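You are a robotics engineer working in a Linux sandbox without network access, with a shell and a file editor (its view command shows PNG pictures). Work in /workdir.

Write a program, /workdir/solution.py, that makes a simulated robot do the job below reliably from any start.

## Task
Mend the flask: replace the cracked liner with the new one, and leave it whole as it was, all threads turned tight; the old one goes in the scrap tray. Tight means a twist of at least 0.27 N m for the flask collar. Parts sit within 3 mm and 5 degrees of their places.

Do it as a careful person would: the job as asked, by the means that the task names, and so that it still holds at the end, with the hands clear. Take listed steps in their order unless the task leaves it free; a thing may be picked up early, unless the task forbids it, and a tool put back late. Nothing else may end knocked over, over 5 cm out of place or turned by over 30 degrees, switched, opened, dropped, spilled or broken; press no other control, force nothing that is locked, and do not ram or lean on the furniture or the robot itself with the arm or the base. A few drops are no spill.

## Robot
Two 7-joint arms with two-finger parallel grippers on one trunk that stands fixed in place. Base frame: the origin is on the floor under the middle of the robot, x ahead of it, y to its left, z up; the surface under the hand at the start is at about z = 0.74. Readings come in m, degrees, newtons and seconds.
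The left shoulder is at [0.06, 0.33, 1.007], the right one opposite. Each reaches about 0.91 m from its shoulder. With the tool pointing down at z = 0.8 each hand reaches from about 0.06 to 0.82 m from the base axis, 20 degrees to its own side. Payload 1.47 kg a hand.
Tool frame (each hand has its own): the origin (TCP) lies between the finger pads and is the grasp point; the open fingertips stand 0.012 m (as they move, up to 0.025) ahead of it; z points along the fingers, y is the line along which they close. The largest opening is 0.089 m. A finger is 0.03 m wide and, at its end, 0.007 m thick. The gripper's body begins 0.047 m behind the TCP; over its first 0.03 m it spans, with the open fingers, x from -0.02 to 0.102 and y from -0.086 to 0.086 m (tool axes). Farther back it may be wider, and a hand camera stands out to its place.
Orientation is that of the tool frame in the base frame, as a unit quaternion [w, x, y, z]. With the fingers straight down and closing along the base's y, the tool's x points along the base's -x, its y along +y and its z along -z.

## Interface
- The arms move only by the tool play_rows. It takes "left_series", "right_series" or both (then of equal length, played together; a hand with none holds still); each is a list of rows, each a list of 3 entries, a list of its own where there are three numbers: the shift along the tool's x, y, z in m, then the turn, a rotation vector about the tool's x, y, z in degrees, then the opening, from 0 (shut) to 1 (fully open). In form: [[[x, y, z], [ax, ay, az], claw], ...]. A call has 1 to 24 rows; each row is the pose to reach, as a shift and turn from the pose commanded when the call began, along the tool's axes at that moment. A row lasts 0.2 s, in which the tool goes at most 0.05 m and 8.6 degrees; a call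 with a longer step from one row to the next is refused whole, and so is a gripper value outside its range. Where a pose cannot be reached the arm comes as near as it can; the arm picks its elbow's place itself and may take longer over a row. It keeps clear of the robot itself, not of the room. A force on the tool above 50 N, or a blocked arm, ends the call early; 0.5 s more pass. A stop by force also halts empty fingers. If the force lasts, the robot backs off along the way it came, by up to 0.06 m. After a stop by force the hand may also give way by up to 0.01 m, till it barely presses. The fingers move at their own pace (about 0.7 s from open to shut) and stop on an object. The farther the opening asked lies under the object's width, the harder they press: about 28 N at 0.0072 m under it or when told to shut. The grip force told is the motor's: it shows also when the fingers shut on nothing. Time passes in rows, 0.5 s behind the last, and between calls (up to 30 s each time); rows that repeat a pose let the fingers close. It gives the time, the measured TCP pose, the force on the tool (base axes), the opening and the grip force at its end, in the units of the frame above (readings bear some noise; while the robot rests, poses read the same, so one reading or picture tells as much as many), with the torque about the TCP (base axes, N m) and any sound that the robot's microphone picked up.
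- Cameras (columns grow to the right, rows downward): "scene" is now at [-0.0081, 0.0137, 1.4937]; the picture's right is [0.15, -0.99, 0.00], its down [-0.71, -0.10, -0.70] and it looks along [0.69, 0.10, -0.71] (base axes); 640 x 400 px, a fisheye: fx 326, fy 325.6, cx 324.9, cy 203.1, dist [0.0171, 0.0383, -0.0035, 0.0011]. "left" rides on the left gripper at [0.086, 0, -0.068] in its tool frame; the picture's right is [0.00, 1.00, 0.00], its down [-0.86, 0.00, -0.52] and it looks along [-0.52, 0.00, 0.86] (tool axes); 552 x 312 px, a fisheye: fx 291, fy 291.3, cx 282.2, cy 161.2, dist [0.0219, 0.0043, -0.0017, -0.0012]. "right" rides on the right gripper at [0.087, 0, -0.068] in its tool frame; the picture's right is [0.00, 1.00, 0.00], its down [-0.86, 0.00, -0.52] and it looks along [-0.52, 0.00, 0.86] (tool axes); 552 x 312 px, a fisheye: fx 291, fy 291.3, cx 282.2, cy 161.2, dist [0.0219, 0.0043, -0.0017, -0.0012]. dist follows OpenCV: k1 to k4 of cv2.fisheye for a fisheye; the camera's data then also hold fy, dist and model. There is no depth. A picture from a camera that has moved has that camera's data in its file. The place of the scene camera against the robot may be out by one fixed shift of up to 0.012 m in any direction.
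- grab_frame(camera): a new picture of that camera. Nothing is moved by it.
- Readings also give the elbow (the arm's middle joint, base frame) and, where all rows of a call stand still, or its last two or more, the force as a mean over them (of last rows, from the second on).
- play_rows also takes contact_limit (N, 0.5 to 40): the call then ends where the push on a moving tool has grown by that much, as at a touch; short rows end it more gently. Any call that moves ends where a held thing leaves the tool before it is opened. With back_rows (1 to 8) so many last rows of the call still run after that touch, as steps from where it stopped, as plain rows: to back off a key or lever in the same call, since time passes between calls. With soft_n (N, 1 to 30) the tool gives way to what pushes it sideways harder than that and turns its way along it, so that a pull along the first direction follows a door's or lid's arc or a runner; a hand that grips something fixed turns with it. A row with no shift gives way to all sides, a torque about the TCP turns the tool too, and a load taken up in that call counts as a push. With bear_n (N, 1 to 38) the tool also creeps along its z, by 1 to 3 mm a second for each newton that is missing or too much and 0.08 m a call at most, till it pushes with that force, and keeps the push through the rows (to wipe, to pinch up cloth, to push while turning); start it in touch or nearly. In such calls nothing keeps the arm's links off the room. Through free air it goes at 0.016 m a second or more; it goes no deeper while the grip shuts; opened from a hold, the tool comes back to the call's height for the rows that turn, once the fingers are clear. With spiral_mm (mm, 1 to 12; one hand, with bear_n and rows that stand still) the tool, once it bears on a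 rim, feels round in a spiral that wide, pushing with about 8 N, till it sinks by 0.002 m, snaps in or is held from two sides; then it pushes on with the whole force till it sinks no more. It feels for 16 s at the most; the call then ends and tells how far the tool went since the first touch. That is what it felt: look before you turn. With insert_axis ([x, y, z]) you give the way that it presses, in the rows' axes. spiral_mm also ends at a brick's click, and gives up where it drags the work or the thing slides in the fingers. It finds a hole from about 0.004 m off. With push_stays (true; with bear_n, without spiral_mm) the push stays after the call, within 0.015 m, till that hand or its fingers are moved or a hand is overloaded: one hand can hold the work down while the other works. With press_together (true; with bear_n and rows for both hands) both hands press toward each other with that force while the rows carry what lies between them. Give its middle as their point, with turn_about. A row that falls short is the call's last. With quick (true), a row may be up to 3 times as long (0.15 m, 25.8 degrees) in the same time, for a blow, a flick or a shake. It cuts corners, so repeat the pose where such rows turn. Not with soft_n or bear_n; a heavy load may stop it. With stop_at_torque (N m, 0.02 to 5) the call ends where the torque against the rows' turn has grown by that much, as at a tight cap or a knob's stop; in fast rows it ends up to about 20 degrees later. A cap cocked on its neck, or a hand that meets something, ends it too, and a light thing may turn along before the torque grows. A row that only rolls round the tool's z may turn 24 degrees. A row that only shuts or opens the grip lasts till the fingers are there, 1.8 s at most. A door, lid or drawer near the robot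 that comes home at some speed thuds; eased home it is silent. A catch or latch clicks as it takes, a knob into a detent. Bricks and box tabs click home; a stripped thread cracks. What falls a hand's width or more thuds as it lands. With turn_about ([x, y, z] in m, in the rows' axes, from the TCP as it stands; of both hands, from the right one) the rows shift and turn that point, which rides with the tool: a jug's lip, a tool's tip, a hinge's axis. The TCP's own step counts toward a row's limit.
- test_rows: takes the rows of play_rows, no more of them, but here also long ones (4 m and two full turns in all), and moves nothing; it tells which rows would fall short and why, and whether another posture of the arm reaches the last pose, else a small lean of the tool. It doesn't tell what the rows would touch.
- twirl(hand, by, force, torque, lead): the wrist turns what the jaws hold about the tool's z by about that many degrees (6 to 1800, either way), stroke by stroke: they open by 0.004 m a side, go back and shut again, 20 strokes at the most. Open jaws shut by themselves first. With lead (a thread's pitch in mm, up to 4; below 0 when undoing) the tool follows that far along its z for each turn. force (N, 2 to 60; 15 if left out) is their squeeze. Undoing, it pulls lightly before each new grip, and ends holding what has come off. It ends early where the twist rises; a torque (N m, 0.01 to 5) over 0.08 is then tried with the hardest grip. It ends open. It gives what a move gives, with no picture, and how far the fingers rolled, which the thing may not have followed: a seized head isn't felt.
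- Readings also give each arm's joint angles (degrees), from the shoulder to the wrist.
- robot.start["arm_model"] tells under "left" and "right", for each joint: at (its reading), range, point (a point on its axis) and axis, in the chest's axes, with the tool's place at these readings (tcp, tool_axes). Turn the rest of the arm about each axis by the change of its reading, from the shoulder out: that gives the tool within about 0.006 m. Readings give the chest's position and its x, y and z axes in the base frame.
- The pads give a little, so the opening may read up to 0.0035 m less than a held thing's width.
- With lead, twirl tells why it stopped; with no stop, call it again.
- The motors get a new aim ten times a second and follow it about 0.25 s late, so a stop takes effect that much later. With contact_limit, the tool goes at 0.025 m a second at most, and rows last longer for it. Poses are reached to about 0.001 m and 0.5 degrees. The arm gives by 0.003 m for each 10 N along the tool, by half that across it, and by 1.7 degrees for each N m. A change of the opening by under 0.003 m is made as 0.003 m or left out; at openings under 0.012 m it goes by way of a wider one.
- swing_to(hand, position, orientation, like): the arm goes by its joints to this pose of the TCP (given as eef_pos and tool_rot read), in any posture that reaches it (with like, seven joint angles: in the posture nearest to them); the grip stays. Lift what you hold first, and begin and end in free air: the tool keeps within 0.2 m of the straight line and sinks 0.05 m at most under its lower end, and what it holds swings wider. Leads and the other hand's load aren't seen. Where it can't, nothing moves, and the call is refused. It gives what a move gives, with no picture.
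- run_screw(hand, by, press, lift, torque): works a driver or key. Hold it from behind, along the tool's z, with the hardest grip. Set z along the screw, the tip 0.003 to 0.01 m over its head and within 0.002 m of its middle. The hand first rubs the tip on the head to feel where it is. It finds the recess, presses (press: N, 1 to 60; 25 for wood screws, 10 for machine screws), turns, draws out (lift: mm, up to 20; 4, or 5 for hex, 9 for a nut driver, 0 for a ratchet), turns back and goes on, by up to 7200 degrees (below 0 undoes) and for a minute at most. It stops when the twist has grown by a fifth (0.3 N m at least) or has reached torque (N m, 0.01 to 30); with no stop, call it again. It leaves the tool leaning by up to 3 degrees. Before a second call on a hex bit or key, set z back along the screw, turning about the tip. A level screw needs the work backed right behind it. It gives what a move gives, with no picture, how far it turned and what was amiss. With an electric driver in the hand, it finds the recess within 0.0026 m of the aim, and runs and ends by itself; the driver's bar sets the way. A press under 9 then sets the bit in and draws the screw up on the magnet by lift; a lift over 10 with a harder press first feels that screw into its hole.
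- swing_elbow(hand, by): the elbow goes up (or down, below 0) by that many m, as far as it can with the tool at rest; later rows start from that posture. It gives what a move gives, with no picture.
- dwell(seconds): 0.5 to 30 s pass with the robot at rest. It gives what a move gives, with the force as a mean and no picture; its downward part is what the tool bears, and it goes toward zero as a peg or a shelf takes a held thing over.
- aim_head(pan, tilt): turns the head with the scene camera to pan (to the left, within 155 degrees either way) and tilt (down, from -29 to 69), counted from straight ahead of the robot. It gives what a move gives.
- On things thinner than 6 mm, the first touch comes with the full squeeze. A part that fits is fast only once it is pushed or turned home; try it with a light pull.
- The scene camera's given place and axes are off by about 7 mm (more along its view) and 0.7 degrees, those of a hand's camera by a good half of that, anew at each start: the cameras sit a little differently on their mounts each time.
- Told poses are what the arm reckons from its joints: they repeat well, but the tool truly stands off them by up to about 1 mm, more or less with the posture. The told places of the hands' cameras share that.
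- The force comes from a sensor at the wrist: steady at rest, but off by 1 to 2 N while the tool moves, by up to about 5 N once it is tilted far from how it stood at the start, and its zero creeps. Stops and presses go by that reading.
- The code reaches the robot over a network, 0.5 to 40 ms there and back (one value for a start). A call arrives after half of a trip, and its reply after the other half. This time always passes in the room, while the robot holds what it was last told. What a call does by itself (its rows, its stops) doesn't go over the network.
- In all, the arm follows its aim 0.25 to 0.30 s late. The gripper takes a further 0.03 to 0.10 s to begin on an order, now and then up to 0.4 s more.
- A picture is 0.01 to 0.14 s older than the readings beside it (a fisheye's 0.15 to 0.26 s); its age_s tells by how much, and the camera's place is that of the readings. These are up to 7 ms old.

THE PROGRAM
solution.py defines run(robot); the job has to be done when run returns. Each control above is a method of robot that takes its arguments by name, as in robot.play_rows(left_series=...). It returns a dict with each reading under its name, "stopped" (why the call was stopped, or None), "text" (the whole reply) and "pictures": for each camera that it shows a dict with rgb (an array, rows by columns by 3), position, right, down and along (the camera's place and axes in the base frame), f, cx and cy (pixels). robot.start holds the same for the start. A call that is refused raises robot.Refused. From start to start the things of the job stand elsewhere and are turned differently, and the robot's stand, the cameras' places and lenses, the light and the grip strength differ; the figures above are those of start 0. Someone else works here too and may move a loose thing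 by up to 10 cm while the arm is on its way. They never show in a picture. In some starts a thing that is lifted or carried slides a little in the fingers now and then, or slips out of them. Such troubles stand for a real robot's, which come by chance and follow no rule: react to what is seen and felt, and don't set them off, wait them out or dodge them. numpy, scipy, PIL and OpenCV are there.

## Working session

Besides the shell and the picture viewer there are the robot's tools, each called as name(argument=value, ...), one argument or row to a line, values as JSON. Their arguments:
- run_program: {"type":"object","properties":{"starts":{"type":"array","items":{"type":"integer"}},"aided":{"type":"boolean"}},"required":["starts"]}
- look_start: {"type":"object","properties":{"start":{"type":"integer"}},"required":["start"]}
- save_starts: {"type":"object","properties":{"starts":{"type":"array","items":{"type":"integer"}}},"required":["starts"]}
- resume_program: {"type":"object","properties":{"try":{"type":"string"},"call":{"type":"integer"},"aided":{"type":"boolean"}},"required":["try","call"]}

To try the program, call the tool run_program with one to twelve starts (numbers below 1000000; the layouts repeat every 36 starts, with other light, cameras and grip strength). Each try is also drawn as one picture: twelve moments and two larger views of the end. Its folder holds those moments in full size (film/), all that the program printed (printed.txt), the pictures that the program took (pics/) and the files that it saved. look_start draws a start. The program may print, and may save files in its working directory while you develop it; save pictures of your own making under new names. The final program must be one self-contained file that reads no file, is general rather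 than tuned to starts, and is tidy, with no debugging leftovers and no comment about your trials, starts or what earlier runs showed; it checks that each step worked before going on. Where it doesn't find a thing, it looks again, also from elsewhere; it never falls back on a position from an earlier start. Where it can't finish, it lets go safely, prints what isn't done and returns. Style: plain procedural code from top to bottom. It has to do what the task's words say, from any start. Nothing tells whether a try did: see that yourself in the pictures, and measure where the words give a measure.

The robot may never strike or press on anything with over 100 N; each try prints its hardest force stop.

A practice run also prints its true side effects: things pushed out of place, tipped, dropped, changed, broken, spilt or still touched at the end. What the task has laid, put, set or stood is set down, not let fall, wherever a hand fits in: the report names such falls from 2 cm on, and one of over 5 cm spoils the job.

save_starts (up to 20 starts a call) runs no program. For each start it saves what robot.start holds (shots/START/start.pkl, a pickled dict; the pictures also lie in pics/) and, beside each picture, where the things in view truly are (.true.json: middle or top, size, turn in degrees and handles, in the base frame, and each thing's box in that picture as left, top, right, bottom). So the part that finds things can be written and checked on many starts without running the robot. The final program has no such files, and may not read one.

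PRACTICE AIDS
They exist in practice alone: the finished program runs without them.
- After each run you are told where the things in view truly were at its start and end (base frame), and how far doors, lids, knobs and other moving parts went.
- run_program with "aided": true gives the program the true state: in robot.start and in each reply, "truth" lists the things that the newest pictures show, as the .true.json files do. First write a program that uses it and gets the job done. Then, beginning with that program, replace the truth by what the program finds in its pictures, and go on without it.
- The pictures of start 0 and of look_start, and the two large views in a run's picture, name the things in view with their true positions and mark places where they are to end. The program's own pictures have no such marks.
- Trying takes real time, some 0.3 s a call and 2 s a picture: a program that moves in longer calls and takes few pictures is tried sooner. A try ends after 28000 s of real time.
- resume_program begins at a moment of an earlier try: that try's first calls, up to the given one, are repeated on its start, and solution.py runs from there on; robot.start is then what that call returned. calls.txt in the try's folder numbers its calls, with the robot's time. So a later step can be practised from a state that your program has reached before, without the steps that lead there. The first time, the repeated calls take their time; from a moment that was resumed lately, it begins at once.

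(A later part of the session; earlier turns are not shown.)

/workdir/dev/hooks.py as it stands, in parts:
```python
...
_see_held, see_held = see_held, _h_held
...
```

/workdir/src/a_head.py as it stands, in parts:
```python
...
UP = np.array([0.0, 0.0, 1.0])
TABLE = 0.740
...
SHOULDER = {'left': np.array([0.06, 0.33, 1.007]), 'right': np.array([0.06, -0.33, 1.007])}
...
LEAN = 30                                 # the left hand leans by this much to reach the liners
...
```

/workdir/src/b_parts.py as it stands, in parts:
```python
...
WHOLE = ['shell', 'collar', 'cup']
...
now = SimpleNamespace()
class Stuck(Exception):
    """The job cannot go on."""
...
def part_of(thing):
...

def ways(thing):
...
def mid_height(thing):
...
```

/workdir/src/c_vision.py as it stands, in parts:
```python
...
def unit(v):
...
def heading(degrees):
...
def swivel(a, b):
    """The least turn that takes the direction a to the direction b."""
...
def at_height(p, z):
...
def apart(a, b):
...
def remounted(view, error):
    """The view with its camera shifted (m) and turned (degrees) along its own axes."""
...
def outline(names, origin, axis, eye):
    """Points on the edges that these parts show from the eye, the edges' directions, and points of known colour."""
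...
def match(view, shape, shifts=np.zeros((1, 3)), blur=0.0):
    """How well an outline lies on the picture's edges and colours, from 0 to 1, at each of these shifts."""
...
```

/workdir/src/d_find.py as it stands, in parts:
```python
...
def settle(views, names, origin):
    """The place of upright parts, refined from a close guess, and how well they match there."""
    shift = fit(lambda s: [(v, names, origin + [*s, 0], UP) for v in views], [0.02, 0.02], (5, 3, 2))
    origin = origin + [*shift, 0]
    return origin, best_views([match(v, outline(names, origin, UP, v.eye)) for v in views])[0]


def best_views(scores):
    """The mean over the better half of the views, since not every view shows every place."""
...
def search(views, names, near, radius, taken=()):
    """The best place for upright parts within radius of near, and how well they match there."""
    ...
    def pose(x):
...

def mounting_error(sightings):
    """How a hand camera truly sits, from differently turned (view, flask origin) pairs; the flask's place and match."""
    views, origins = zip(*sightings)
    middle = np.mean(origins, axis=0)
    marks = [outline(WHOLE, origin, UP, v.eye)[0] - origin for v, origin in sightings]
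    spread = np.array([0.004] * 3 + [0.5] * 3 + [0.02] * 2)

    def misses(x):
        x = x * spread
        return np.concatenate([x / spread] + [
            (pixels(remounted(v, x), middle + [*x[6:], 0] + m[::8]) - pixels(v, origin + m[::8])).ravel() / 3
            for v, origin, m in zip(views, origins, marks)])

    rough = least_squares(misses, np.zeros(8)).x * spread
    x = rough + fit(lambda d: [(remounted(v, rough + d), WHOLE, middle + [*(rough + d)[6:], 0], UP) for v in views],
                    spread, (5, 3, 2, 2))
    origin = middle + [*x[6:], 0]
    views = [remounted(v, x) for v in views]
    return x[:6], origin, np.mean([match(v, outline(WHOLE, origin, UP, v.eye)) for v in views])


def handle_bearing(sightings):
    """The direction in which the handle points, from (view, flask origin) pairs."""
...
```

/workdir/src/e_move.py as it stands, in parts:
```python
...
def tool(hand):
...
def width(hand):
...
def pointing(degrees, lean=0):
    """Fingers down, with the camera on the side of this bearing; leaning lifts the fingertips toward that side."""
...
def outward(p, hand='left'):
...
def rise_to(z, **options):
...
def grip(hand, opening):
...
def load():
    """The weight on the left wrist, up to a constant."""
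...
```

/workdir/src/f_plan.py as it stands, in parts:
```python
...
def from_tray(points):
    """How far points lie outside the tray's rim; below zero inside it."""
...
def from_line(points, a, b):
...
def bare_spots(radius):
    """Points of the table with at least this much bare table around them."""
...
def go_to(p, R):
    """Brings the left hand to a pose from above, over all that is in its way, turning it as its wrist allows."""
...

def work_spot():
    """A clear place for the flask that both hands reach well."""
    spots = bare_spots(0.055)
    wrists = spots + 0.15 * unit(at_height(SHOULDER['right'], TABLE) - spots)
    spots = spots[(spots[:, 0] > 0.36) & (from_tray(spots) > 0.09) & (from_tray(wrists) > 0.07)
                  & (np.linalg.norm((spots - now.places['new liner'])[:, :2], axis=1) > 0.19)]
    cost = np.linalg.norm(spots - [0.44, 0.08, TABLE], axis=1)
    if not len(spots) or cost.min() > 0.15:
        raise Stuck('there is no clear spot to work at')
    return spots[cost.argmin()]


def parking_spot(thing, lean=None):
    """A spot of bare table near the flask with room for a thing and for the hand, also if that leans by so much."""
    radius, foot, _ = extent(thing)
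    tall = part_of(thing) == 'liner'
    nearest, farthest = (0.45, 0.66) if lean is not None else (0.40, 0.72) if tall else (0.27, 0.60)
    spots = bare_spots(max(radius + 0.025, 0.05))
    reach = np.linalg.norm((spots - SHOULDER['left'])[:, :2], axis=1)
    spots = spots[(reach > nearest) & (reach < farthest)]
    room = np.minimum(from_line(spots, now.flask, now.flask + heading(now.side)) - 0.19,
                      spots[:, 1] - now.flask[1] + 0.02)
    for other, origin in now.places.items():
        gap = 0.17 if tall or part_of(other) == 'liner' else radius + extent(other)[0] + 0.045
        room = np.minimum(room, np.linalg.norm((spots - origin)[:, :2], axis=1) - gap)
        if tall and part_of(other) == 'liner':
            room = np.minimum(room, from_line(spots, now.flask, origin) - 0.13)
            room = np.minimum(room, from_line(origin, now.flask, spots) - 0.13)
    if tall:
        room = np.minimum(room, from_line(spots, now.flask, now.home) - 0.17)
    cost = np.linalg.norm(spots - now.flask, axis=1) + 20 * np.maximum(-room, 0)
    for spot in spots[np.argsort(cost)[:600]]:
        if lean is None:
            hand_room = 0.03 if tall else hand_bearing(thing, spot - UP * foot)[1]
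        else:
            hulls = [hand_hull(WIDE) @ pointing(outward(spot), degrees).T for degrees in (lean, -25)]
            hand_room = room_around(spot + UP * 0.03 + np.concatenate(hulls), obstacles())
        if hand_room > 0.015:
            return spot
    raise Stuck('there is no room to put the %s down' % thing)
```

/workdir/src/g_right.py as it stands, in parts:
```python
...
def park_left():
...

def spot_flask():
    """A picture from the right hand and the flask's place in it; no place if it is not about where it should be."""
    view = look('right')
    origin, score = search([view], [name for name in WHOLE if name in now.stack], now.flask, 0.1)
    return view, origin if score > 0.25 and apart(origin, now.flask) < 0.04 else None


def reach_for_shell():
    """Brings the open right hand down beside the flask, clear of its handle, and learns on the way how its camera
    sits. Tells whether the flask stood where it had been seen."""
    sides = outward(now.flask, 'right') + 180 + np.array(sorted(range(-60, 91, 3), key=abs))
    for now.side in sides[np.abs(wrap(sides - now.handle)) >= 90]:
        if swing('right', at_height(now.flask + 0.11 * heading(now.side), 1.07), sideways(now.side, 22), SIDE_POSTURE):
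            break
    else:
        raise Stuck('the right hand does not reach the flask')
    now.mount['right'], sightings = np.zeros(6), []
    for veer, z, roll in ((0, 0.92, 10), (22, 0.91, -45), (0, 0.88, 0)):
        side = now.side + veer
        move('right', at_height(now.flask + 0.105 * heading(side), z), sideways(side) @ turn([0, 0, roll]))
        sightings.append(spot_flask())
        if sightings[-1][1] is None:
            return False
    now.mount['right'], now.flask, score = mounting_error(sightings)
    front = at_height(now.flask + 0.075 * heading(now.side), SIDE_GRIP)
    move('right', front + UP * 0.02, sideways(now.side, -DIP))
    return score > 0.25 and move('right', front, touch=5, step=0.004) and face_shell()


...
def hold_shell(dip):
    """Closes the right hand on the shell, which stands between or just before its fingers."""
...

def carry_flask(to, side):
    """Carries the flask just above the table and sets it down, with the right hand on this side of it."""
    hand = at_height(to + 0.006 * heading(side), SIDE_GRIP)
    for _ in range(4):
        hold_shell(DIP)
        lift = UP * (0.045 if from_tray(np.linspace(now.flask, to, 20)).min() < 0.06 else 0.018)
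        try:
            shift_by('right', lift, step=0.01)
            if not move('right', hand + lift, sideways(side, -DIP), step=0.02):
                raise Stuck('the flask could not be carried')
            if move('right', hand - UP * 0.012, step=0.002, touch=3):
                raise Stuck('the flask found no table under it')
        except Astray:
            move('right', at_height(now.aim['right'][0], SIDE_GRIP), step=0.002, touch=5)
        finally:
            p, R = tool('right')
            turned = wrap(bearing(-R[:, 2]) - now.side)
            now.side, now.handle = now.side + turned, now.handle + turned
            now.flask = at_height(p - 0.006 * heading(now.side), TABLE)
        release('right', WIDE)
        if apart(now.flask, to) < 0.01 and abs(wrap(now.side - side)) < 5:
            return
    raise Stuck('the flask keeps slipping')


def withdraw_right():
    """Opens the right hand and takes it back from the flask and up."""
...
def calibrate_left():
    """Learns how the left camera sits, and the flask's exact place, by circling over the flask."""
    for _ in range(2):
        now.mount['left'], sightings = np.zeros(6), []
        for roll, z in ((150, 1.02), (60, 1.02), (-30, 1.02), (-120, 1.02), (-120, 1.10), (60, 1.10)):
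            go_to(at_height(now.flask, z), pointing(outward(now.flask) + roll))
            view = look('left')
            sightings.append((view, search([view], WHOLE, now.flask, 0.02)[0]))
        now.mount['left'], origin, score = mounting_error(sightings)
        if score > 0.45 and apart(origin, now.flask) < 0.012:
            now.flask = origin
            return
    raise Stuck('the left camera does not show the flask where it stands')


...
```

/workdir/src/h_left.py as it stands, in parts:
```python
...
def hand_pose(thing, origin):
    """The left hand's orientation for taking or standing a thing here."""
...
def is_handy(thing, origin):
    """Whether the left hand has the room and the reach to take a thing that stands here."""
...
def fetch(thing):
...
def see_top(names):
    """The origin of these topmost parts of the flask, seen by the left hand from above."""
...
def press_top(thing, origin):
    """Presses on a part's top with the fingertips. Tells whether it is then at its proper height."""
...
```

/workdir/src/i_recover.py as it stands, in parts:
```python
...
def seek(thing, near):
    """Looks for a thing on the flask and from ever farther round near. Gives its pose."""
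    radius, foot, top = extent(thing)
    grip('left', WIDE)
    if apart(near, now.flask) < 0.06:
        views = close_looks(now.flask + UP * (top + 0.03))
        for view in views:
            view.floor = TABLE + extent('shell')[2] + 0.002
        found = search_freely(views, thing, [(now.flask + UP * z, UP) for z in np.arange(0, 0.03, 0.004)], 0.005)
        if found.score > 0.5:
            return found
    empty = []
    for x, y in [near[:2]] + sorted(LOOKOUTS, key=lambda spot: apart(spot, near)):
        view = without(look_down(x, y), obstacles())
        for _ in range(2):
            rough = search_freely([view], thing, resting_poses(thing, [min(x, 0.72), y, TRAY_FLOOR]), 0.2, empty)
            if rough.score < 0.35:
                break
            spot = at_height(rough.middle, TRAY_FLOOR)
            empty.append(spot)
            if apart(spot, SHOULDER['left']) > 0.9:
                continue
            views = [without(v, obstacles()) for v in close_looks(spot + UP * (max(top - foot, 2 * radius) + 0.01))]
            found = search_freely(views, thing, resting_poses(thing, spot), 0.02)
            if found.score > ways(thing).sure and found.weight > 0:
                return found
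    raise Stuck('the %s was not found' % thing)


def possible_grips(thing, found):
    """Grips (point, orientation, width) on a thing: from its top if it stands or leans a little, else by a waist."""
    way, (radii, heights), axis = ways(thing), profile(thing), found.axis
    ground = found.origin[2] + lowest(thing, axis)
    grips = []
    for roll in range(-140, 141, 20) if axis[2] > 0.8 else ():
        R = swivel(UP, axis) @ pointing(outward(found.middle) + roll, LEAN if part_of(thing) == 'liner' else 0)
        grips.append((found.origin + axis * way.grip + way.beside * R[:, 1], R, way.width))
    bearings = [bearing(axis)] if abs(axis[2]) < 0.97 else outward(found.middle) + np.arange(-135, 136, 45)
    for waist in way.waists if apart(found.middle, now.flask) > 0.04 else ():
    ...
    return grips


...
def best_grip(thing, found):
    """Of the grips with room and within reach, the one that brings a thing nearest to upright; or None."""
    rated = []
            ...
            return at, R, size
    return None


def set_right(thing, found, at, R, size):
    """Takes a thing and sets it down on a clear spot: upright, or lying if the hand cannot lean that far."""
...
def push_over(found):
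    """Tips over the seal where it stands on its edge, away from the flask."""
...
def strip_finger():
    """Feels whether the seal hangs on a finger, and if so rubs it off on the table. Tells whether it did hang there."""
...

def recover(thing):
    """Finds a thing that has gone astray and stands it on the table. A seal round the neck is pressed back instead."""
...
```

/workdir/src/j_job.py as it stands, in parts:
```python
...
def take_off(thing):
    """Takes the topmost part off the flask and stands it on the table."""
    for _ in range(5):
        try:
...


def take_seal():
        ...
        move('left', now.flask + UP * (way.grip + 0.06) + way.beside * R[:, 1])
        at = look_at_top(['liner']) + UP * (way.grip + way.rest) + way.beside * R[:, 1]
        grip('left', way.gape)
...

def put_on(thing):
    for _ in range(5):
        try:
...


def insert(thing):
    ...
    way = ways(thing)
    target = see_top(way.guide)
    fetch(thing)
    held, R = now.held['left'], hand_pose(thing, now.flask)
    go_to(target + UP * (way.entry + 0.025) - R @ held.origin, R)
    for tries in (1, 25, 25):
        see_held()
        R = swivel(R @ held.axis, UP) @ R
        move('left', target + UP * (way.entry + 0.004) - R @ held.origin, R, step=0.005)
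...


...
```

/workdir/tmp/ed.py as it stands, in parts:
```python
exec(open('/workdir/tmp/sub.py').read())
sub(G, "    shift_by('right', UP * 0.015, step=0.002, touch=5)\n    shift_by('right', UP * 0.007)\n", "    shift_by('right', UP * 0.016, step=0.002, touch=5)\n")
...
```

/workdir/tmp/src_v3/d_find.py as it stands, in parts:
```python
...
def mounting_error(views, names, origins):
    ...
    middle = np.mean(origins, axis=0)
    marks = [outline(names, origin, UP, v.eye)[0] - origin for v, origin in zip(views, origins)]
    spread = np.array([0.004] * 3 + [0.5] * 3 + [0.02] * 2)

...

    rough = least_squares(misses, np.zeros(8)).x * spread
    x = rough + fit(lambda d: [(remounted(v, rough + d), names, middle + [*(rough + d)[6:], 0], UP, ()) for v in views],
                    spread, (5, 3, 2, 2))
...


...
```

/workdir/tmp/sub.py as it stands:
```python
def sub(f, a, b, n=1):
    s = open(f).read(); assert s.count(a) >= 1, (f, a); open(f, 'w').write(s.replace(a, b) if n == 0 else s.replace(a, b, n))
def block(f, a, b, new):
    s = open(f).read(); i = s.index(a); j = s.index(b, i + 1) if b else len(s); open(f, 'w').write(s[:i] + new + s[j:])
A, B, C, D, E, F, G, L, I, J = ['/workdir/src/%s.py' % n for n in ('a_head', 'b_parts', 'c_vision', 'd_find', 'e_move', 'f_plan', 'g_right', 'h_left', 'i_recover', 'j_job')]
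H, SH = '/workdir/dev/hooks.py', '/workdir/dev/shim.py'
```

```bash
cd /workdir; grep -E "look_at_top|held v|lower_in (True|False)|took collar" runs/052*/log.txt | sed -e "s/  */ /g" | cut -c1-150; for s in 62 63 64 65 66 67 68 69 70 71 72; do echo "-- $s"; sed -n '/== put_on collar/,/screw_tight/p' runs/050_start$s/log.txt | grep -E "look_at_top|held v|lower_in (True|False)" | sed -e "s/  */ /g; s/^ *[0-9]* #[0-9]* //; s/liner 1 0.005//; s/look_at_top//; s/collar moved//; s/tilt 0.0//" | tr '\n' '|' | cut -c1-420; echo; done
```

```text
 188 #127 search v22 collar 1 0.005 [0.4349 0.0805 0.74 ] score 0.69 err [-1.1 0.5 0. ] tilt 0 look_at_top
 392 #186 search v38 collar 1 0.005 [0.4351 0.0805 0.74 ] score 0.71 err [-0.9 0.5 -0.3] tilt 0 look_at_top
 398 #190 took collar 0.0476 [ 21. -2. 12. 123. 0. 59. -99.] [0.0, -0.4, 0.5]
 529 #220 search v41 liner 1 0.005 [0.4348 0.0818 0.74 ] score 0.79 err [-1.2 1.8 0. ] tilt 0 look_at_top
 576 #254 search v44 liner 1 0.005 [0.4344 0.0808 0.74 ] score 0.89 err [-0.6 0.8 0. ] tilt 0 look_at_top
 593 #267 took collar 0.0488 [ -4. -4. -2. 149. -1. 35. -89.] [-0.5, 0.0, 0.5]
 604 #277 held v47 collar moved [1.2 0.7 0. ] tilt 0.0 err [-1.5 0.3 -0.3] tilt 0
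 610 #279 lower_in False 1 [ 0.2 -0.8 15.8]
 615 #282 held v48 collar moved [ 1. -0.1 0. ] tilt 0.0 err [-1.3 0.1 0.4] tilt 2
 700 #356 lower_in False 25 [ 2. 2.7 16. ]
 704 #359 held v49 collar moved [ 0.1 0.2 -0. ] tilt 0.0 err [-1.3 0.6 -0.3] tilt 2
 789 #433 lower_in False 25 [ 2.7 3.1 15.5]
 813 #450 search v51 liner 1 0.005 [0.4359 0.0785 0.74 ] score 0.81 err [-0.1 0.5 0. ] tilt 0 look_at_top
 830 #463 took collar 0.0488 [ -4. -4. -2. 148. -0. 35. -90.] [0.1, -0.7, 0.4]
 841 #473 held v54 collar moved [0.9 0.8 0. ] tilt 0.0 err [-1. -0.4 -0.3] tilt 0
 848 #475 lower_in False 1 [ 0.3 -1.8 13.6]
 852 #478 held v55 collar moved [0. 0.2 0. ] tilt 0.0 err [-1. 0.6 0.2] tilt 1
 862 #483 lower_in True 25 [-0.3 -1.9 9.7]
-- 62
search v36  [0.4127 0.1248 0.74 ] score 0.80 err [-0.3 -1.2 0. ] tilt 0 |held v39  [ 0.2 -0.9 0. ]  err [-0.6 -1.5 -0.1] tilt 0|lower_in False 1 [ 1.3 -2.4 16.1]|held v40  [-0.2 -0.1 0. ]  err [-0.8 -1.2 -0. ] tilt 0|lower_in True 25 [ 0.6 -3.9 9.4]|

-- 63
search v36  [0.3883 0.1018 0.74 ] score 0.86 err [0.3 0.8 0. ] tilt 0 |held v39  [-0.9 -0. 1.3]  err [ 0.1 0.7 -0.9] tilt 0|lower_in False 1 [ 0.6 -2.7 14.4]|held v40  [-0.2 -0.5 0. ]  err [ 0.7 1. -1.1] tilt 0|lower_in True 25 [-1. -3.2 7.9]|

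-- 64
search v36  [0.434 0.0794 0.74 ] score 0.86 err [-1. 0.4 0. ] tilt 0 |held v39  [ 1.2 0.2 -0. ]  err [-1.6 -1.6 -0.1] tilt 0|lower_in False 1 [ 0.5 0. 16.4]|held v40  [-1.5 0.2 1.1]  err [-0.8 -0.6 -1.5] tilt 0|lower_in True 25 [0.2 0.2 8.8]|

-- 65
search v43  [0.4379 0.076 0.74 ] score 0.85 err [-0.1 -1. 0. ] tilt 0 |held v46  [ 0. -1. 0.]  err [ 0.4 -1.2 -0.1] tilt 0|lower_in False 1 [ 2.5 -2.5 15.8]|held v47  [-0.3 0.2 0. ]  err [-0.4 -0.6 0.3] tilt 2|lower_in False 25 [ 4.4 0. 15.7]|held v48  [-0.6 -0. 0. ]  err [ 0.2 -0.9 -0.5] tilt 0|lower_in True 25 [ 2.6 -2.3 9.1]|

-- 66
search v36  [0.4304 0.0752 0.74 ] score 0.65 err [-2.6 -1.8 0. ] tilt 0 |held v39  [ 0.1 -1.1 0. ]  err [-0.4 -1.2 0.1] tilt 0|lower_in False 1 [-1.9 -2. 15.3]|held v40  [ 0. 0.3 -0. ]  err [-0.8 -1.4 -0.3] tilt 1|lower_in True 25 [-1.2 -2. 10.9]|

-- 67
search v36  [0.4354 0.0804 0.74 ] score 0.85 err [-0.6 1.4 0. ] tilt 0 |held v39  [0.3 0.7 1.2]  err [-0.3 0.6 -0.9] tilt 0|lower_in True 1 [ 0.6 -0.1 8.5]|

-- 68
search v36  [0.4341 0.0778 0.74 ] score 0.66 err [ 0.1 -0.2 0. ] tilt 0 |held v39  [-0.6 -0.4 1. ]  err [ 0.4 0.4 -1. ] tilt 1|lower_in False 1 [-0.4 -2.2 13.4]|held v40  [-0.2 -0. -0. ]  err [ 1.1 0.3 -1.1] tilt 0|lower_in True 25 [-0.8 -1.7 8.4]|

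-- 69
search v36  [0.4375 0.0789 0.74 ] score 0.88 err [-0.5 -0.1 0. ] tilt 0 |held v39  [ 1.2 -0.2 0. ]  err [-1.8 -1.9 0.5] tilt 0|lower_in False 1 [ 2.7 -0.9 16.5]|held v40  [ 0.2 -0.2 0. ]  err [-1.7 -1.8 -0.1] tilt 0|lower_in True 25 [ 2.4 -0.4 10.2]|

-- 70
search v36  [0.4368 0.0759 0.74 ] score 0.79 err [1.8 0.9 0. ] tilt 0 |held v39  [-0.1 -0.7 0. ]  err [ 0.7 -0.2 -0. ] tilt 0|lower_in False 1 [ 1.3 -1.5 15.8]|held v40  [0.3 0.2 0. ]  err [ 1.1 -0.2 0.1] tilt 2|lower_in False 25 [ 2.9 0.5 15.8]|held v41  [-0.8 -0.1 0. ]  err [ 1.1 0.5 -0.3] tilt 1|lower_in True 25 [ 0.4 -2.5 9.9]|

-- 71
search v36  [0.4359 0.0779 0.74 ] score 0.85 err [ 0.9 -0.1 0. ] tilt 0 |held v39  [-0.2 -0.7 0. ]  err [-0. -1.3 -0.1] tilt 0|lower_in False 1 [ 0.5 -0.6 13.5]|held v40  [-0.2 0.1 0. ]  err [ 0.6 -0.5 -0.2] tilt 1|lower_in True 25 [-0. -0.2 10.2]|

-- 72
search v36  [0.4364 0.0786 0.74 ] score 0.86 err [1.4 0.6 0. ] tilt 0 |held v39  [-1.7 -0.6 1.7]  err [ 1.1 0.6 -1.7] tilt 0|lower_in True 1 [ 1. -1.1 12. ]|
```

```bash
cd /workdir && cat > tmp/q.py <<'E'
import pickle,glob,sys,numpy as np
for run,lo in (('052_start67',39),('050_start65',20),('050_start70',20)):
    print(run); last=None
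    for f in sorted(glob.glob('runs/%s/v*.pkl'%run)):
        if int(f[-7:-4])<lo: continue
        d=pickle.load(open(f,'rb')); r=d['r']; T={}
        for t in d['truth'] or []: T.setdefault(t['name'],{}).update(t)
        x=(np.round(np.array(r['right_eef_pos'])*1000,1).tolist(), r['right_force'], T.get('flask shell',{}).get('centre'))
        if x[0]!=last and x[0][2]<850: print(' ',f[-8:-4],d['who'][1:4],*x)
        last=x[0]
E
python3 tmp/q.py | cut -c1-170
```

```text
052_start67
  v039 ['see_standing', 'stand'] [434.5, 78.4, 820.5] [-1.3, -1.4, 1.6] [0.42, 0.094, 0.808]
  v042 ['see_standing', 'stand'] [433.6, 78.1, 820.3] [-1.7, -1.4, 1.8] [0.419, 0.094, 0.808]
  v043 ['run', 'run'] [433.6, 78.1, 820.2] [-1.4, -1.6, 1.9] [0.419, 0.094, 0.808]
  v044 ['look_at_top', 'see_top', 'insert'] [433.6, 78.0, 820.2] [-1.1, -1.5, 2.6] [0.419, 0.094, 0.808]
  v045 ['see_standing', 'locate', 'fetch'] [433.6, 77.9, 820.3] [-1.5, -1.1, 1.9] [0.419, 0.094, 0.808]
  v047 ['see_held', 'insert'] [433.6, 77.8, 820.3] [-1.4, -1.7, 2.0] [0.419, 0.094, 0.808]
  v048 ['see_held', 'insert'] [433.6, 77.6, 820.2] [-1.3, -1.8, 2.8] [0.419, 0.094, 0.808]
  v049 ['see_held', 'insert'] [433.8, 77.0, 820.4] [-1.1, -1.5, 1.8] [0.419, 0.093, 0.808]
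  v050 ['see_standing', 'stand'] [433.7, 76.5, 820.3] [-0.8, -1.2, 2.0] [0.419, 0.093, 0.808]
  v051 ['look_at_top', 'see_top', 'insert'] [433.7, 76.4, 820.2] [-0.8, -1.2, 2.3] [0.419, 0.093, 0.808]
  v052 ['see_standing', 'locate', 'fetch'] [433.7, 76.3, 820.2] [-0.9, -1.3, 2.0] [0.419, 0.093, 0.808]
  v054 ['see_held', 'insert'] [433.7, 76.3, 820.3] [-0.8, -1.1, 1.7] [0.419, 0.093, 0.808]
  v055 ['see_held', 'insert'] [433.7, 76.3, 820.2] [-1.1, -1.8, 1.7] [0.42, 0.092, 0.808]
  v056 ['run', 'run'] [434.4, 76.1, 820.3] [-0.4, -1.1, 1.8] [0.42, 0.092, 0.808]
050_start65
  v020 ['look_at_top', 'see_top', 'take_off'] [434.6, 78.0, 819.9] [0.3, 0.0, -1.4] [0.423, 0.096, 0.808]
  v021 ['see_standing', 'stand'] [434.6, 77.7, 820.0] [0.3, 0.0, -1.1] [0.423, 0.096, 0.808]
  v022 ['look_at_top', 'see_top', 'take_off'] [434.6, 77.8, 820.0] [0.2, 0.1, -1.1] [0.423, 0.096, 0.808]
  v023 ['see_standing', 'stand'] [435.2, 77.7, 820.0] [0.3, -0.1, -1.7] [0.423, 0.096, 0.808]
  v025 ['see_standing', 'stand'] [435.2, 75.7, 820.5] [0.4, -0.8, -1.7] [0.425, 0.096, 0.808]
  v027 ['see_standing', 'stand'] [435.0, 75.7, 820.5] [0.4, -0.1, -1.4] [0.425, 0.096, 0.808]
  v028 ['look_at_top', 'see_top', 'insert'] [434.9, 75.6, 820.5] [0.4, -0.5, -1.6] [0.425, 0.096, 0.808]
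  v030 ['see_standing', 'locate', 'fetch'] [434.9, 75.5, 820.5] [0.0, -0.5, -1.5] [0.425, 0.096, 0.808]
  v031 ['see_held', 'insert'] [434.9, 75.6, 820.5] [0.1, -0.3, -1.8] [0.425, 0.096, 0.808]
  v032 ['look_at_top', 'see_top', 'insert'] [435.0, 75.5, 820.5] [0.8, -1.0, -1.3] [0.425, 0.096, 0.808]
  v033 ['see_standing', 'locate', 'fetch'] [435.0, 75.3, 820.5] [0.4, -0.1, -1.5] [0.425, 0.096, 0.808]
  v034 ['see_standing', 'locate', 'fetch'] [434.9, 75.3, 820.5] [0.4, -0.5, -1.5] [0.425, 0.095, 0.808]
  v035 ['look_down', 'seek', 'recover'] [434.9, 75.2, 820.5] [0.3, -0.3, -1.5] [0.425, 0.095, 0.808]
  v036 ['close_looks', 'seek', 'recover'] [434.9, 75.1, 820.6] [0.1, -0.5, -1.6] [0.425, 0.095, 0.808]
  v043 ['look_at_top', 'see_top', 'insert'] [435.0, 74.7, 820.6] [0.9, -1.2, -1.7] [0.425, 0.095, 0.808]
  v044 ['see_standing', 'locate', 'fetch'] [434.9, 74.8, 820.6] [1.0, -1.1, -1.9] [0.425, 0.095, 0.808]
  v046 ['see_held', 'insert'] [434.9, 74.9, 820.6] [0.6, -0.9, -1.8] [0.425, 0.095, 0.808]
  v047 ['see_held', 'insert'] [434.9, 74.7, 820.6] [0.6, -0.3, -1.8] [0.425, 0.095, 0.808]
  v048 ['see_held', 'insert'] [435.3, 74.0, 820.4] [0.9, -0.5, -1.8] [0.425, 0.094, 0.808]
  v049 ['look_at_top', 'see_top', 'insert'] [434.7, 74.2, 820.5] [0.8, -0.2, -1.9] [0.425, 0.094, 0.808]
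  v050 ['see_standing', 'locate', 'fetch'] [434.6, 74.2, 820.5] [0.9, -0.3, -1.9] [0.425, 0.094, 0.808]
  v051 ['see_standing', 'locate', 'fetch'] [434.6, 74.1, 820.5] [0.7, -0.2, -1.9] [0.425, 0.094, 0.808]
  v052 ['see_held', 'insert'] [434.6, 74.1, 820.4] [0.8, -0.4, -2.0] [0.425, 0.094, 0.808]
  v053 ['look_at_top', 'see_top', 'insert'] [434.8, 74.0, 820.5] [1.4, -0.9, -2.0] [0.425, 0.094, 0.808]
  v054 ['see_standing', 'locate', 'fetch'] [434.7, 73.9, 820.5] [1.0, -1.2, -1.9] [0.425, 0.094, 0.808]
  v056 ['see_held', 'insert'] [434.6, 73.9, 820.5] [0.9, -1.3, -2.1] [0.425, 0.094, 0.808]
  v057 ['see_held', 'insert'] [434.7, 73.9, 820.5] [0.9, -1.2, -2.1] [0.425, 0.094, 0.808]
050_start70
  v020 ['look_at_top', 'see_top', 'take_off'] [434.5, 77.8, 820.2] [3.2, 2.4, -1.5] [0.433, 0.099, 0.808]
  v023 ['see_standing', 'stand'] [434.3, 77.6, 820.2] [3.6, 1.6, -1.7] [0.432, 0.099, 0.808]
  v025 ['see_standing', 'stand'] [434.4, 75.6, 820.0] [3.4, 1.8, -1.7] [0.433, 0.098, 0.808]
  v026 ['look_at_top', 'see_top', 'take_off'] [434.4, 75.5, 820.0] [3.4, 1.1, -1.5] [0.433, 0.098, 0.808]
  v027 ['see_standing', 'stand'] [434.3, 75.5, 820.0] [3.4, 2.1, -1.8] [0.433, 0.098, 0.808]
  v028 ['look_at_top', 'see_top', 'insert'] [434.2, 75.4, 820.0] [2.9, 1.8, -1.8] [0.433, 0.098, 0.808]
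  v030 ['see_standing', 'locate', 'fetch'] [434.3, 75.3, 819.9] [2.8, 2.0, -1.3] [0.433, 0.098, 0.808]
  v031 ['see_held', 'insert'] [434.4, 75.4, 819.9] [3.3, 1.9, -1.8] [0.433, 0.098, 0.808]
  v032 ['look_at_top', 'see_top', 'insert'] [434.4, 75.0, 819.9] [3.6, 1.5, -1.6] [0.433, 0.097, 0.808]
  v033 ['see_standing', 'locate', 'fetch'] [434.4, 75.1, 819.9] [3.5, 1.7, -1.7] [0.433, 0.097, 0.808]
  v036 ['look_at_top', 'see_top', 'insert'] [434.3, 74.9, 820.2] [3.9, 1.8, -1.6] [0.433, 0.097, 0.808]
  v037 ['see_standing', 'locate', 'fetch'] [434.3, 74.6, 820.2] [3.6, 2.3, -1.8] [0.433, 0.097, 0.808]
  v040 ['see_held', 'insert'] [434.3, 74.5, 820.2] [4.0, 1.8, -1.8] [0.433, 0.097, 0.808]
  v041 ['see_held', 'insert'] [434.3, 73.5, 820.0] [3.9, 1.9, -2.0] [0.433, 0.096, 0.808]
  v042 ['look_at_top', 'see_top', 'insert'] [434.2, 73.6, 819.9] [4.0, 1.3, -1.6] [0.433, 0.096, 0.808]
  v043 ['see_standing', 'locate', 'fetch'] [434.2, 73.5, 819.9] [3.4, 2.5, -1.7] [0.433, 0.096, 0.808]
  v044 ['see_standing', 'locate', 'fetch'] [434.2, 73.4, 819.9] [3.8, 1.8, -1.7] [0.433, 0.096, 0.808]
  v045 ['see_held', 'insert'] [434.1, 73.3, 819.9] [3.5, 1.5, -1.8] [0.433, 0.096, 0.808]
  v046 ['look_at_top', 'see_top', 'insert'] [434.4, 73.0, 819.9] [4.1, 1.3, -1.8] [0.433, 0.095, 0.808]
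  v047 ['see_standing', 'locate', 'fetch'] [434.3, 73.1, 819.9] [3.9, 1.8, -2.0] [0.433, 0.095, 0.808]
  v050 ['see_held', 'insert'] [434.3, 72.9, 819.9] [3.1, 3.0, -1.4] [0.433, 0.095, 0.808]
```

```bash
cd /workdir && cp tmp/hooks_base.py dev/hooks.py && cat > tmp/e.py <<'E'
exec(open('tmp/sub.py').read())
# follow the creep
sub(J, """    target = see_top(way.guide)
    fetch(thing)
    held, R = now.held['left'], hand_pose(thing, now.flask)
    go_to(target + UP * (way.entry + 0.025) - R @ held.origin, R)
    for tries in (1, 25, 25):
        see_held()
""", """    target, anchor = see_top(way.guide), tool('right')[0]
    fetch(thing)
    held, R = now.held['left'], hand_pose(thing, now.flask)
    go_to(target + UP * (way.entry + 0.025) - R @ held.origin, R)
    for tries in (1, 16, 16):
        see_held()
        target, anchor = at_height(target + tool('right')[0] - anchor, TABLE), tool('right')[0]
""")
sub(J, """def put_on(thing):
    for _ in range(5):""", """def put_on(thing):
    for _ in range(7):""")
sub(J, """and stands it on the table.\"\"\"
    for _ in range(5):""", """and stands it on the table.\"\"\"
    for _ in range(7):""")
# partial flask for the right camera
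sub(D, "def mounting_error(sightings):", "def mounting_error(sightings, names):")
sub(D, "marks = [outline(WHOLE, origin", "marks = [outline(names, origin")
sub(D, "[(remounted(v, rough + d), WHOLE, middle", "[(remounted(v, rough + d), names, middle")
sub(D, "match(v, outline(WHOLE, origin, UP, v.eye)) for v in views])\n\n\ndef handle", "match(v, outline(names, origin, UP, v.eye)) for v in views])\n\n\ndef handle")
sub(G, "def spot_flask():", '''def outer_parts():
    return [name for name in WHOLE if name in now.stack]


def spot_flask():''')
sub(G, "search([view], [name for name in WHOLE if name in now.stack], now.flask, 0.1)", "search([view], outer_parts(), now.flask, 0.1)")
sub(G, "now.mount['right'], now.flask, score = mounting_error(sightings)", "now.mount['right'], now.flask, score = mounting_error(sightings, outer_parts())")
sub(G, "origin, score = mounting_error(sightings)", "origin, score = mounting_error(sightings, WHOLE)")
sub(G, '''def carry_flask(to, side):
    """Carries the flask just above the table and sets it down, with the right hand on this side of it."""
''', '''def carry_flask(to, side, high=False):
    """Carries the flask just above the table and sets it down, with the right hand on this side of it."""
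''')
sub(G, "0.045 if from_tray(np.linspace(now.flask, to, 20)).min() < 0.06 else 0.018", "0.045 if high or from_tray(np.linspace(now.flask, to, 20)).min() < 0.06 else 0.018")
block(F, "def work_spot", "def parking_spot", '''def work_spot(avoid=None):
    """A clear place for the flask that both hands reach well, as far as need be from a point to avoid."""
    spots = bare_spots(0.055)
    shoulder = at_height(SHOULDER['right'], TABLE)
    wrists = spots + 0.15 * unit(shoulder - spots)
    good = ((spots[:, 0] > 0.36) & (from_tray(spots) > 0.09) & (from_tray(wrists) > 0.07)
            & (np.linalg.norm(spots - shoulder, axis=1) > 0.5))
    for thing, origin in now.places.items():
        good &= from_line(origin, spots, wrists) > (0.19 if part_of(thing) == 'liner' else 0.13)
    cost = np.linalg.norm(spots - [0.44, 0.08, TABLE], axis=1)
    good &= cost < 0.2
    if avoid is not None:
        cost -= 5 * np.minimum(from_line(avoid, spots, wrists), 0.19)
    if not good.any():
        raise Stuck('there is no clear spot to work at')
    return spots[good][cost[good].argmin()]


''')
# recovery ladder
sub(I, '''    """Looks for a thing on the flask and from ever farther round near. Gives its pose."""''',
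       '''    """Looks for a thing on the flask and from ever farther round near. Gives its pose, or None."""''')
sub(I, "    raise Stuck('the %s was not found' % thing)\n", "    return None\n")
sub(I, """    for roll in range(-140, 141, 20) if axis[2] > 0.8 else ():
        R = swivel(UP, axis) @ pointing(outward(found.middle) + roll, LEAN if part_of(thing) == 'liner' else 0)
        grips.append((found.origin + axis * way.grip + way.beside * R[:, 1], R, way.width))
""", """    leans = [LEAN] if part_of(thing) == 'liner' else [0] if thing == 'seal' else [0, LEAN]
    for roll in range(-180, 180, 20) if axis[2] > 0.8 else ():
        for R in [swivel(UP, axis) @ pointing(outward(found.middle) + roll, lean) for lean in leans]:
            grips.append((found.origin + axis * way.grip + way.beside * R[:, 1], R, way.width))
""")
block(I, "def recover(thing):", None, '''def regain_shell():
    """Has the right hand hold the shell again, if it had left it."""
    if not now.held['right']:
        park_left()
        if not reach_for_shell():
            raise Stuck('the flask is not where it was left')
        hold_shell(0)


def make_room(point):
    """Carries the flask away from a point that the left hand has to get at."""
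    regain_shell()
    spot = work_spot(point)
    carry_flask(spot, outward(spot, 'right') + 180, high=True)
    hold_shell(0)


def put_right(thing, found, may_move_flask):
    """Takes one step toward having a thing stand where the hand can take it. Gives where it should then be."""
    origin = found.middle - UP * mid_height(thing)
    away = apart(origin, now.flask)
    if away > 0.04 and found.axis[2] > 0.985 and is_handy(thing, origin):
        now.places[thing] = origin
    elif thing == 'seal' and away < 0.006:
        go_to(now.flask + UP * 0.25, pointing(now.side))
        if press_top(thing, origin):
            now.stack.append(thing)
    elif thing == 'seal' and found.axis[2] < 0.8 and away > 0.1:
        push_over(found)
    elif chosen := best_grip(thing, found):
        return set_right(thing, found, *chosen)
    elif now.held['right'] and from_line(origin, now.flask + 0.1 * heading(now.side), SHOULDER['right']) < 0.2 * away ** 0.2:
        withdraw_right()
    elif may_move_flask and away < 0.18:
        make_room(origin)
    else:
        raise Stuck('the hand cannot get at the %s' % thing)
    return origin


def recover(thing):
    """Finds a thing that has gone astray and stands it on the table. A seal round the neck is pressed back instead."""
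    near, holding = now.places.pop(thing, now.aim['left'][0]), bool(now.held['right'])
    now.stack = [t for t in now.stack if t != thing]
    grip('left', max(width('left'), ways(thing).gape))
    rise_to(1.05, step=0.02)
    for _ in range(10):
        if thing == 'seal' and strip_finger():
            near = now.aim['left'][0]
        elif found := seek(thing, near):
            try:
                near = put_right(thing, found, holding)
            except Astray:
                near = now.places.pop(thing, now.aim['left'][0])
        elif now.held['right']:
            withdraw_right()
            near = now.flask + 0.1 * heading(now.side)
        else:
            raise Stuck('the %s was not found' % thing)
        if thing in now.places or thing in now.stack:
            return regain_shell() if holding else None
    raise Stuck('the %s could not be stood up' % thing)
''')
sub(I, "    elif now.held['right'] and from_line(origin, now.flask + 0.1 * heading(now.side), SHOULDER['right']) < 0.2 * away ** 0.2:\n",
       "    elif now.held['right'] and away > 0.1 and (origin - now.flask) @ heading(now.side) > 0:\n")
E
python3 tmp/e.py && python3 -V && grep -n "walrus\|:=" src/*.py | head
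```

```text
Python 3.13.15
src/i_recover.py:157:    elif chosen := best_grip(thing, found):
src/i_recover.py:177:        elif found := seek(thing, near):
```

```bash
cd /workdir; ls; wc -l src/*; cat build.sh; cat dev/hooks.py; cat tmp/sub.py
```

```text
build.sh
dev
pics
runs
shots
solution.py
src
start0
tmp
   26 src/a_head.py
   85 src/b_parts.py
  266 src/c_vision.py
  182 src/d_find.py
  135 src/e_move.py
  154 src/f_plan.py
  202 src/g_right.py
  189 src/h_left.py
  189 src/i_recover.py
  207 src/j_job.py
 1635 total
#!/bin/bash
# build.sh dev|nosave|final [state file to resume from]
cd /workdir
cat src/[a-z]_*.py > solution.py
if [ "$1" != final ]; then
  { echo; [ "$1" = nosave ] && echo "SAVE = False" || echo "SAVE = True"
    if [ -n "$2" ]; then python3 -c "import zlib,base64;print('RESUME = %r' % base64.b64encode(zlib.compress(open('$2','rb').read())).decode())"; else echo "RESUME = None"; fi
    echo "STOP = ${STOP:-0}"; echo "_HOOKS = r'''"; cat dev/hooks.py; echo "'''"; cat dev/shim.py; } >> solution.py
fi
python3 -c "import solution" && wc -l solution.py; rm -rf __pycache__
_wrap('look', lambda r, c: None)
_STAGES = ('survey', 'set_up_flask', 'calibrate_left', 'check_spare', 'take_off', 'put_on', 'put_flask_back', 'scrap_old_liner')
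for _n in _STAGES + ('stand', 'carry_flask', 'let_go'): _before(_n)
def _key(name, p): return min(('old liner', 'new liner'), key=lambda k: 9 if _true(k) is None else apart(_true(k), p)) if name == 'liner' else name
def _h_search(r, views, names, middle, radius, *a):
    _log('   search v%d' % _D.n, names[-1], len(views), radius, np.round(r[0], 4), 'score %.2f' % r[1], _err(_key(names[-1], r[0]), r[0]), _ins.stack(0)[2].function)
_wrap('search', _h_search)
def _h_free(r, views, thing, *a):
    t = _D.truth.get(_TN[thing], {})
    _log('   free v%d' % _D.n, thing, len(views), np.round(r.middle, 4), 'elev %.0f brg %.0f score %.2f w %.0f' % (np.degrees(np.arcsin(r.axis[2])), bearing(r.axis), r.score, r.weight), 'true', t.get('centre'), t.get('tilt'))
_wrap('search_freely', _h_free)
_wrap('mounting_error', lambda r, *a: _log('   mount', np.round(r[0][:3] * 1000, 1), np.round(r[0][3:], 2), r[1], 'score %.2f' % r[2], _err('cup', r[1])))
def _h_held():
    h = now.held['left']; o, a = h.origin.copy(), h.axis.copy(); _see_held(); p, R = tool('left'); k = ways(h.thing).grip - 0.015
    _log('   held v%d' % _D.n, h.thing, 'moved', np.round((h.origin + k * h.axis - o - k * a) * 1000, 1), 'tilt %.1f' % np.degrees(np.arccos(min(a @ h.axis, 1))), _err(h.thing, p + R @ h.origin, R @ h.axis))
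_see_held, see_held = see_held, _h_held
_wrap('handle_bearing', lambda r, *a: _log('   handle', r, 'true', (_D.truth.get('flask shell', {}).get('yaw', -181) + 180)))
_wrap('find_tray', lambda r, *a: _log('   tray', r.middle, r.bearing, 'score %.2f' % r.score))
_wrap('note_held', lambda r, *a: _log('   took', a[0], width('left'), np.round(now.reading['left_joint angles']), now.reading['left_force']))
_wrap('hold_shell', lambda r, d: _log('   shell', width('right'), round(now.side), np.round(now.reading['right_joint angles'])))
_wrap('swing', lambda r, h, *a: _log('   swing', r, h, np.round(now.reading[h + '_joint angles'])) if not r else None)
_wrap('stands_twist', lambda r: _log('   twist', r))
_wrap('load', lambda r: _log('   load', r))
_wrap('lower_in', lambda r, t, n: _log('   lower_in', r, n, np.round((held_origin() - now.flask) * 1000, 1)))
_wrap('press_top', lambda r, t, o: _log('   press_top', r))
_wrap('best_grip', lambda r, t, f: _log('   grip', r and (np.round(r[0], 3), 'brg %.0f lean %.0f need %.0f' % (bearing(r[1][:, 0]), np.degrees(np.arcsin(r[1][2, 0])), lean_to_stand(f.axis @ r[1])), r[2])))
_wrap('set_down', lambda r, *a: _log('   set_down', np.round(tool('left')[0], 4), np.round(now.reading['left_joint angles'])))
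def _h_recover(thing):
    _log('!! recover', thing, _sys.exc_info()[1]); _recover(thing); _log('   recovered', thing, now.places.get(thing))
import sys as _sys
_recover, recover = recover, _h_recover
for _n in _STAGES: _stage(_n)
def sub(f, a, b, n=1):
    s = open(f).read(); assert s.count(a) >= 1, (f, a); open(f, 'w').write(s.replace(a, b) if n == 0 else s.replace(a, b, n))
def block(f, a, b, new):
    s = open(f).read(); i = s.index(a); j = s.index(b, i + 1) if b else len(s); open(f, 'w').write(s[:i] + new + s[j:])
A, B, C, D, E, F, G, L, I, J = ['/workdir/src/%s.py' % n for n in ('a_head', 'b_parts', 'c_vision', 'd_find', 'e_move', 'f_plan', 'g_right', 'h_left', 'i_recover', 'j_job')]
H, SH = '/workdir/dev/hooks.py', '/workdir/dev/shim.py'
```

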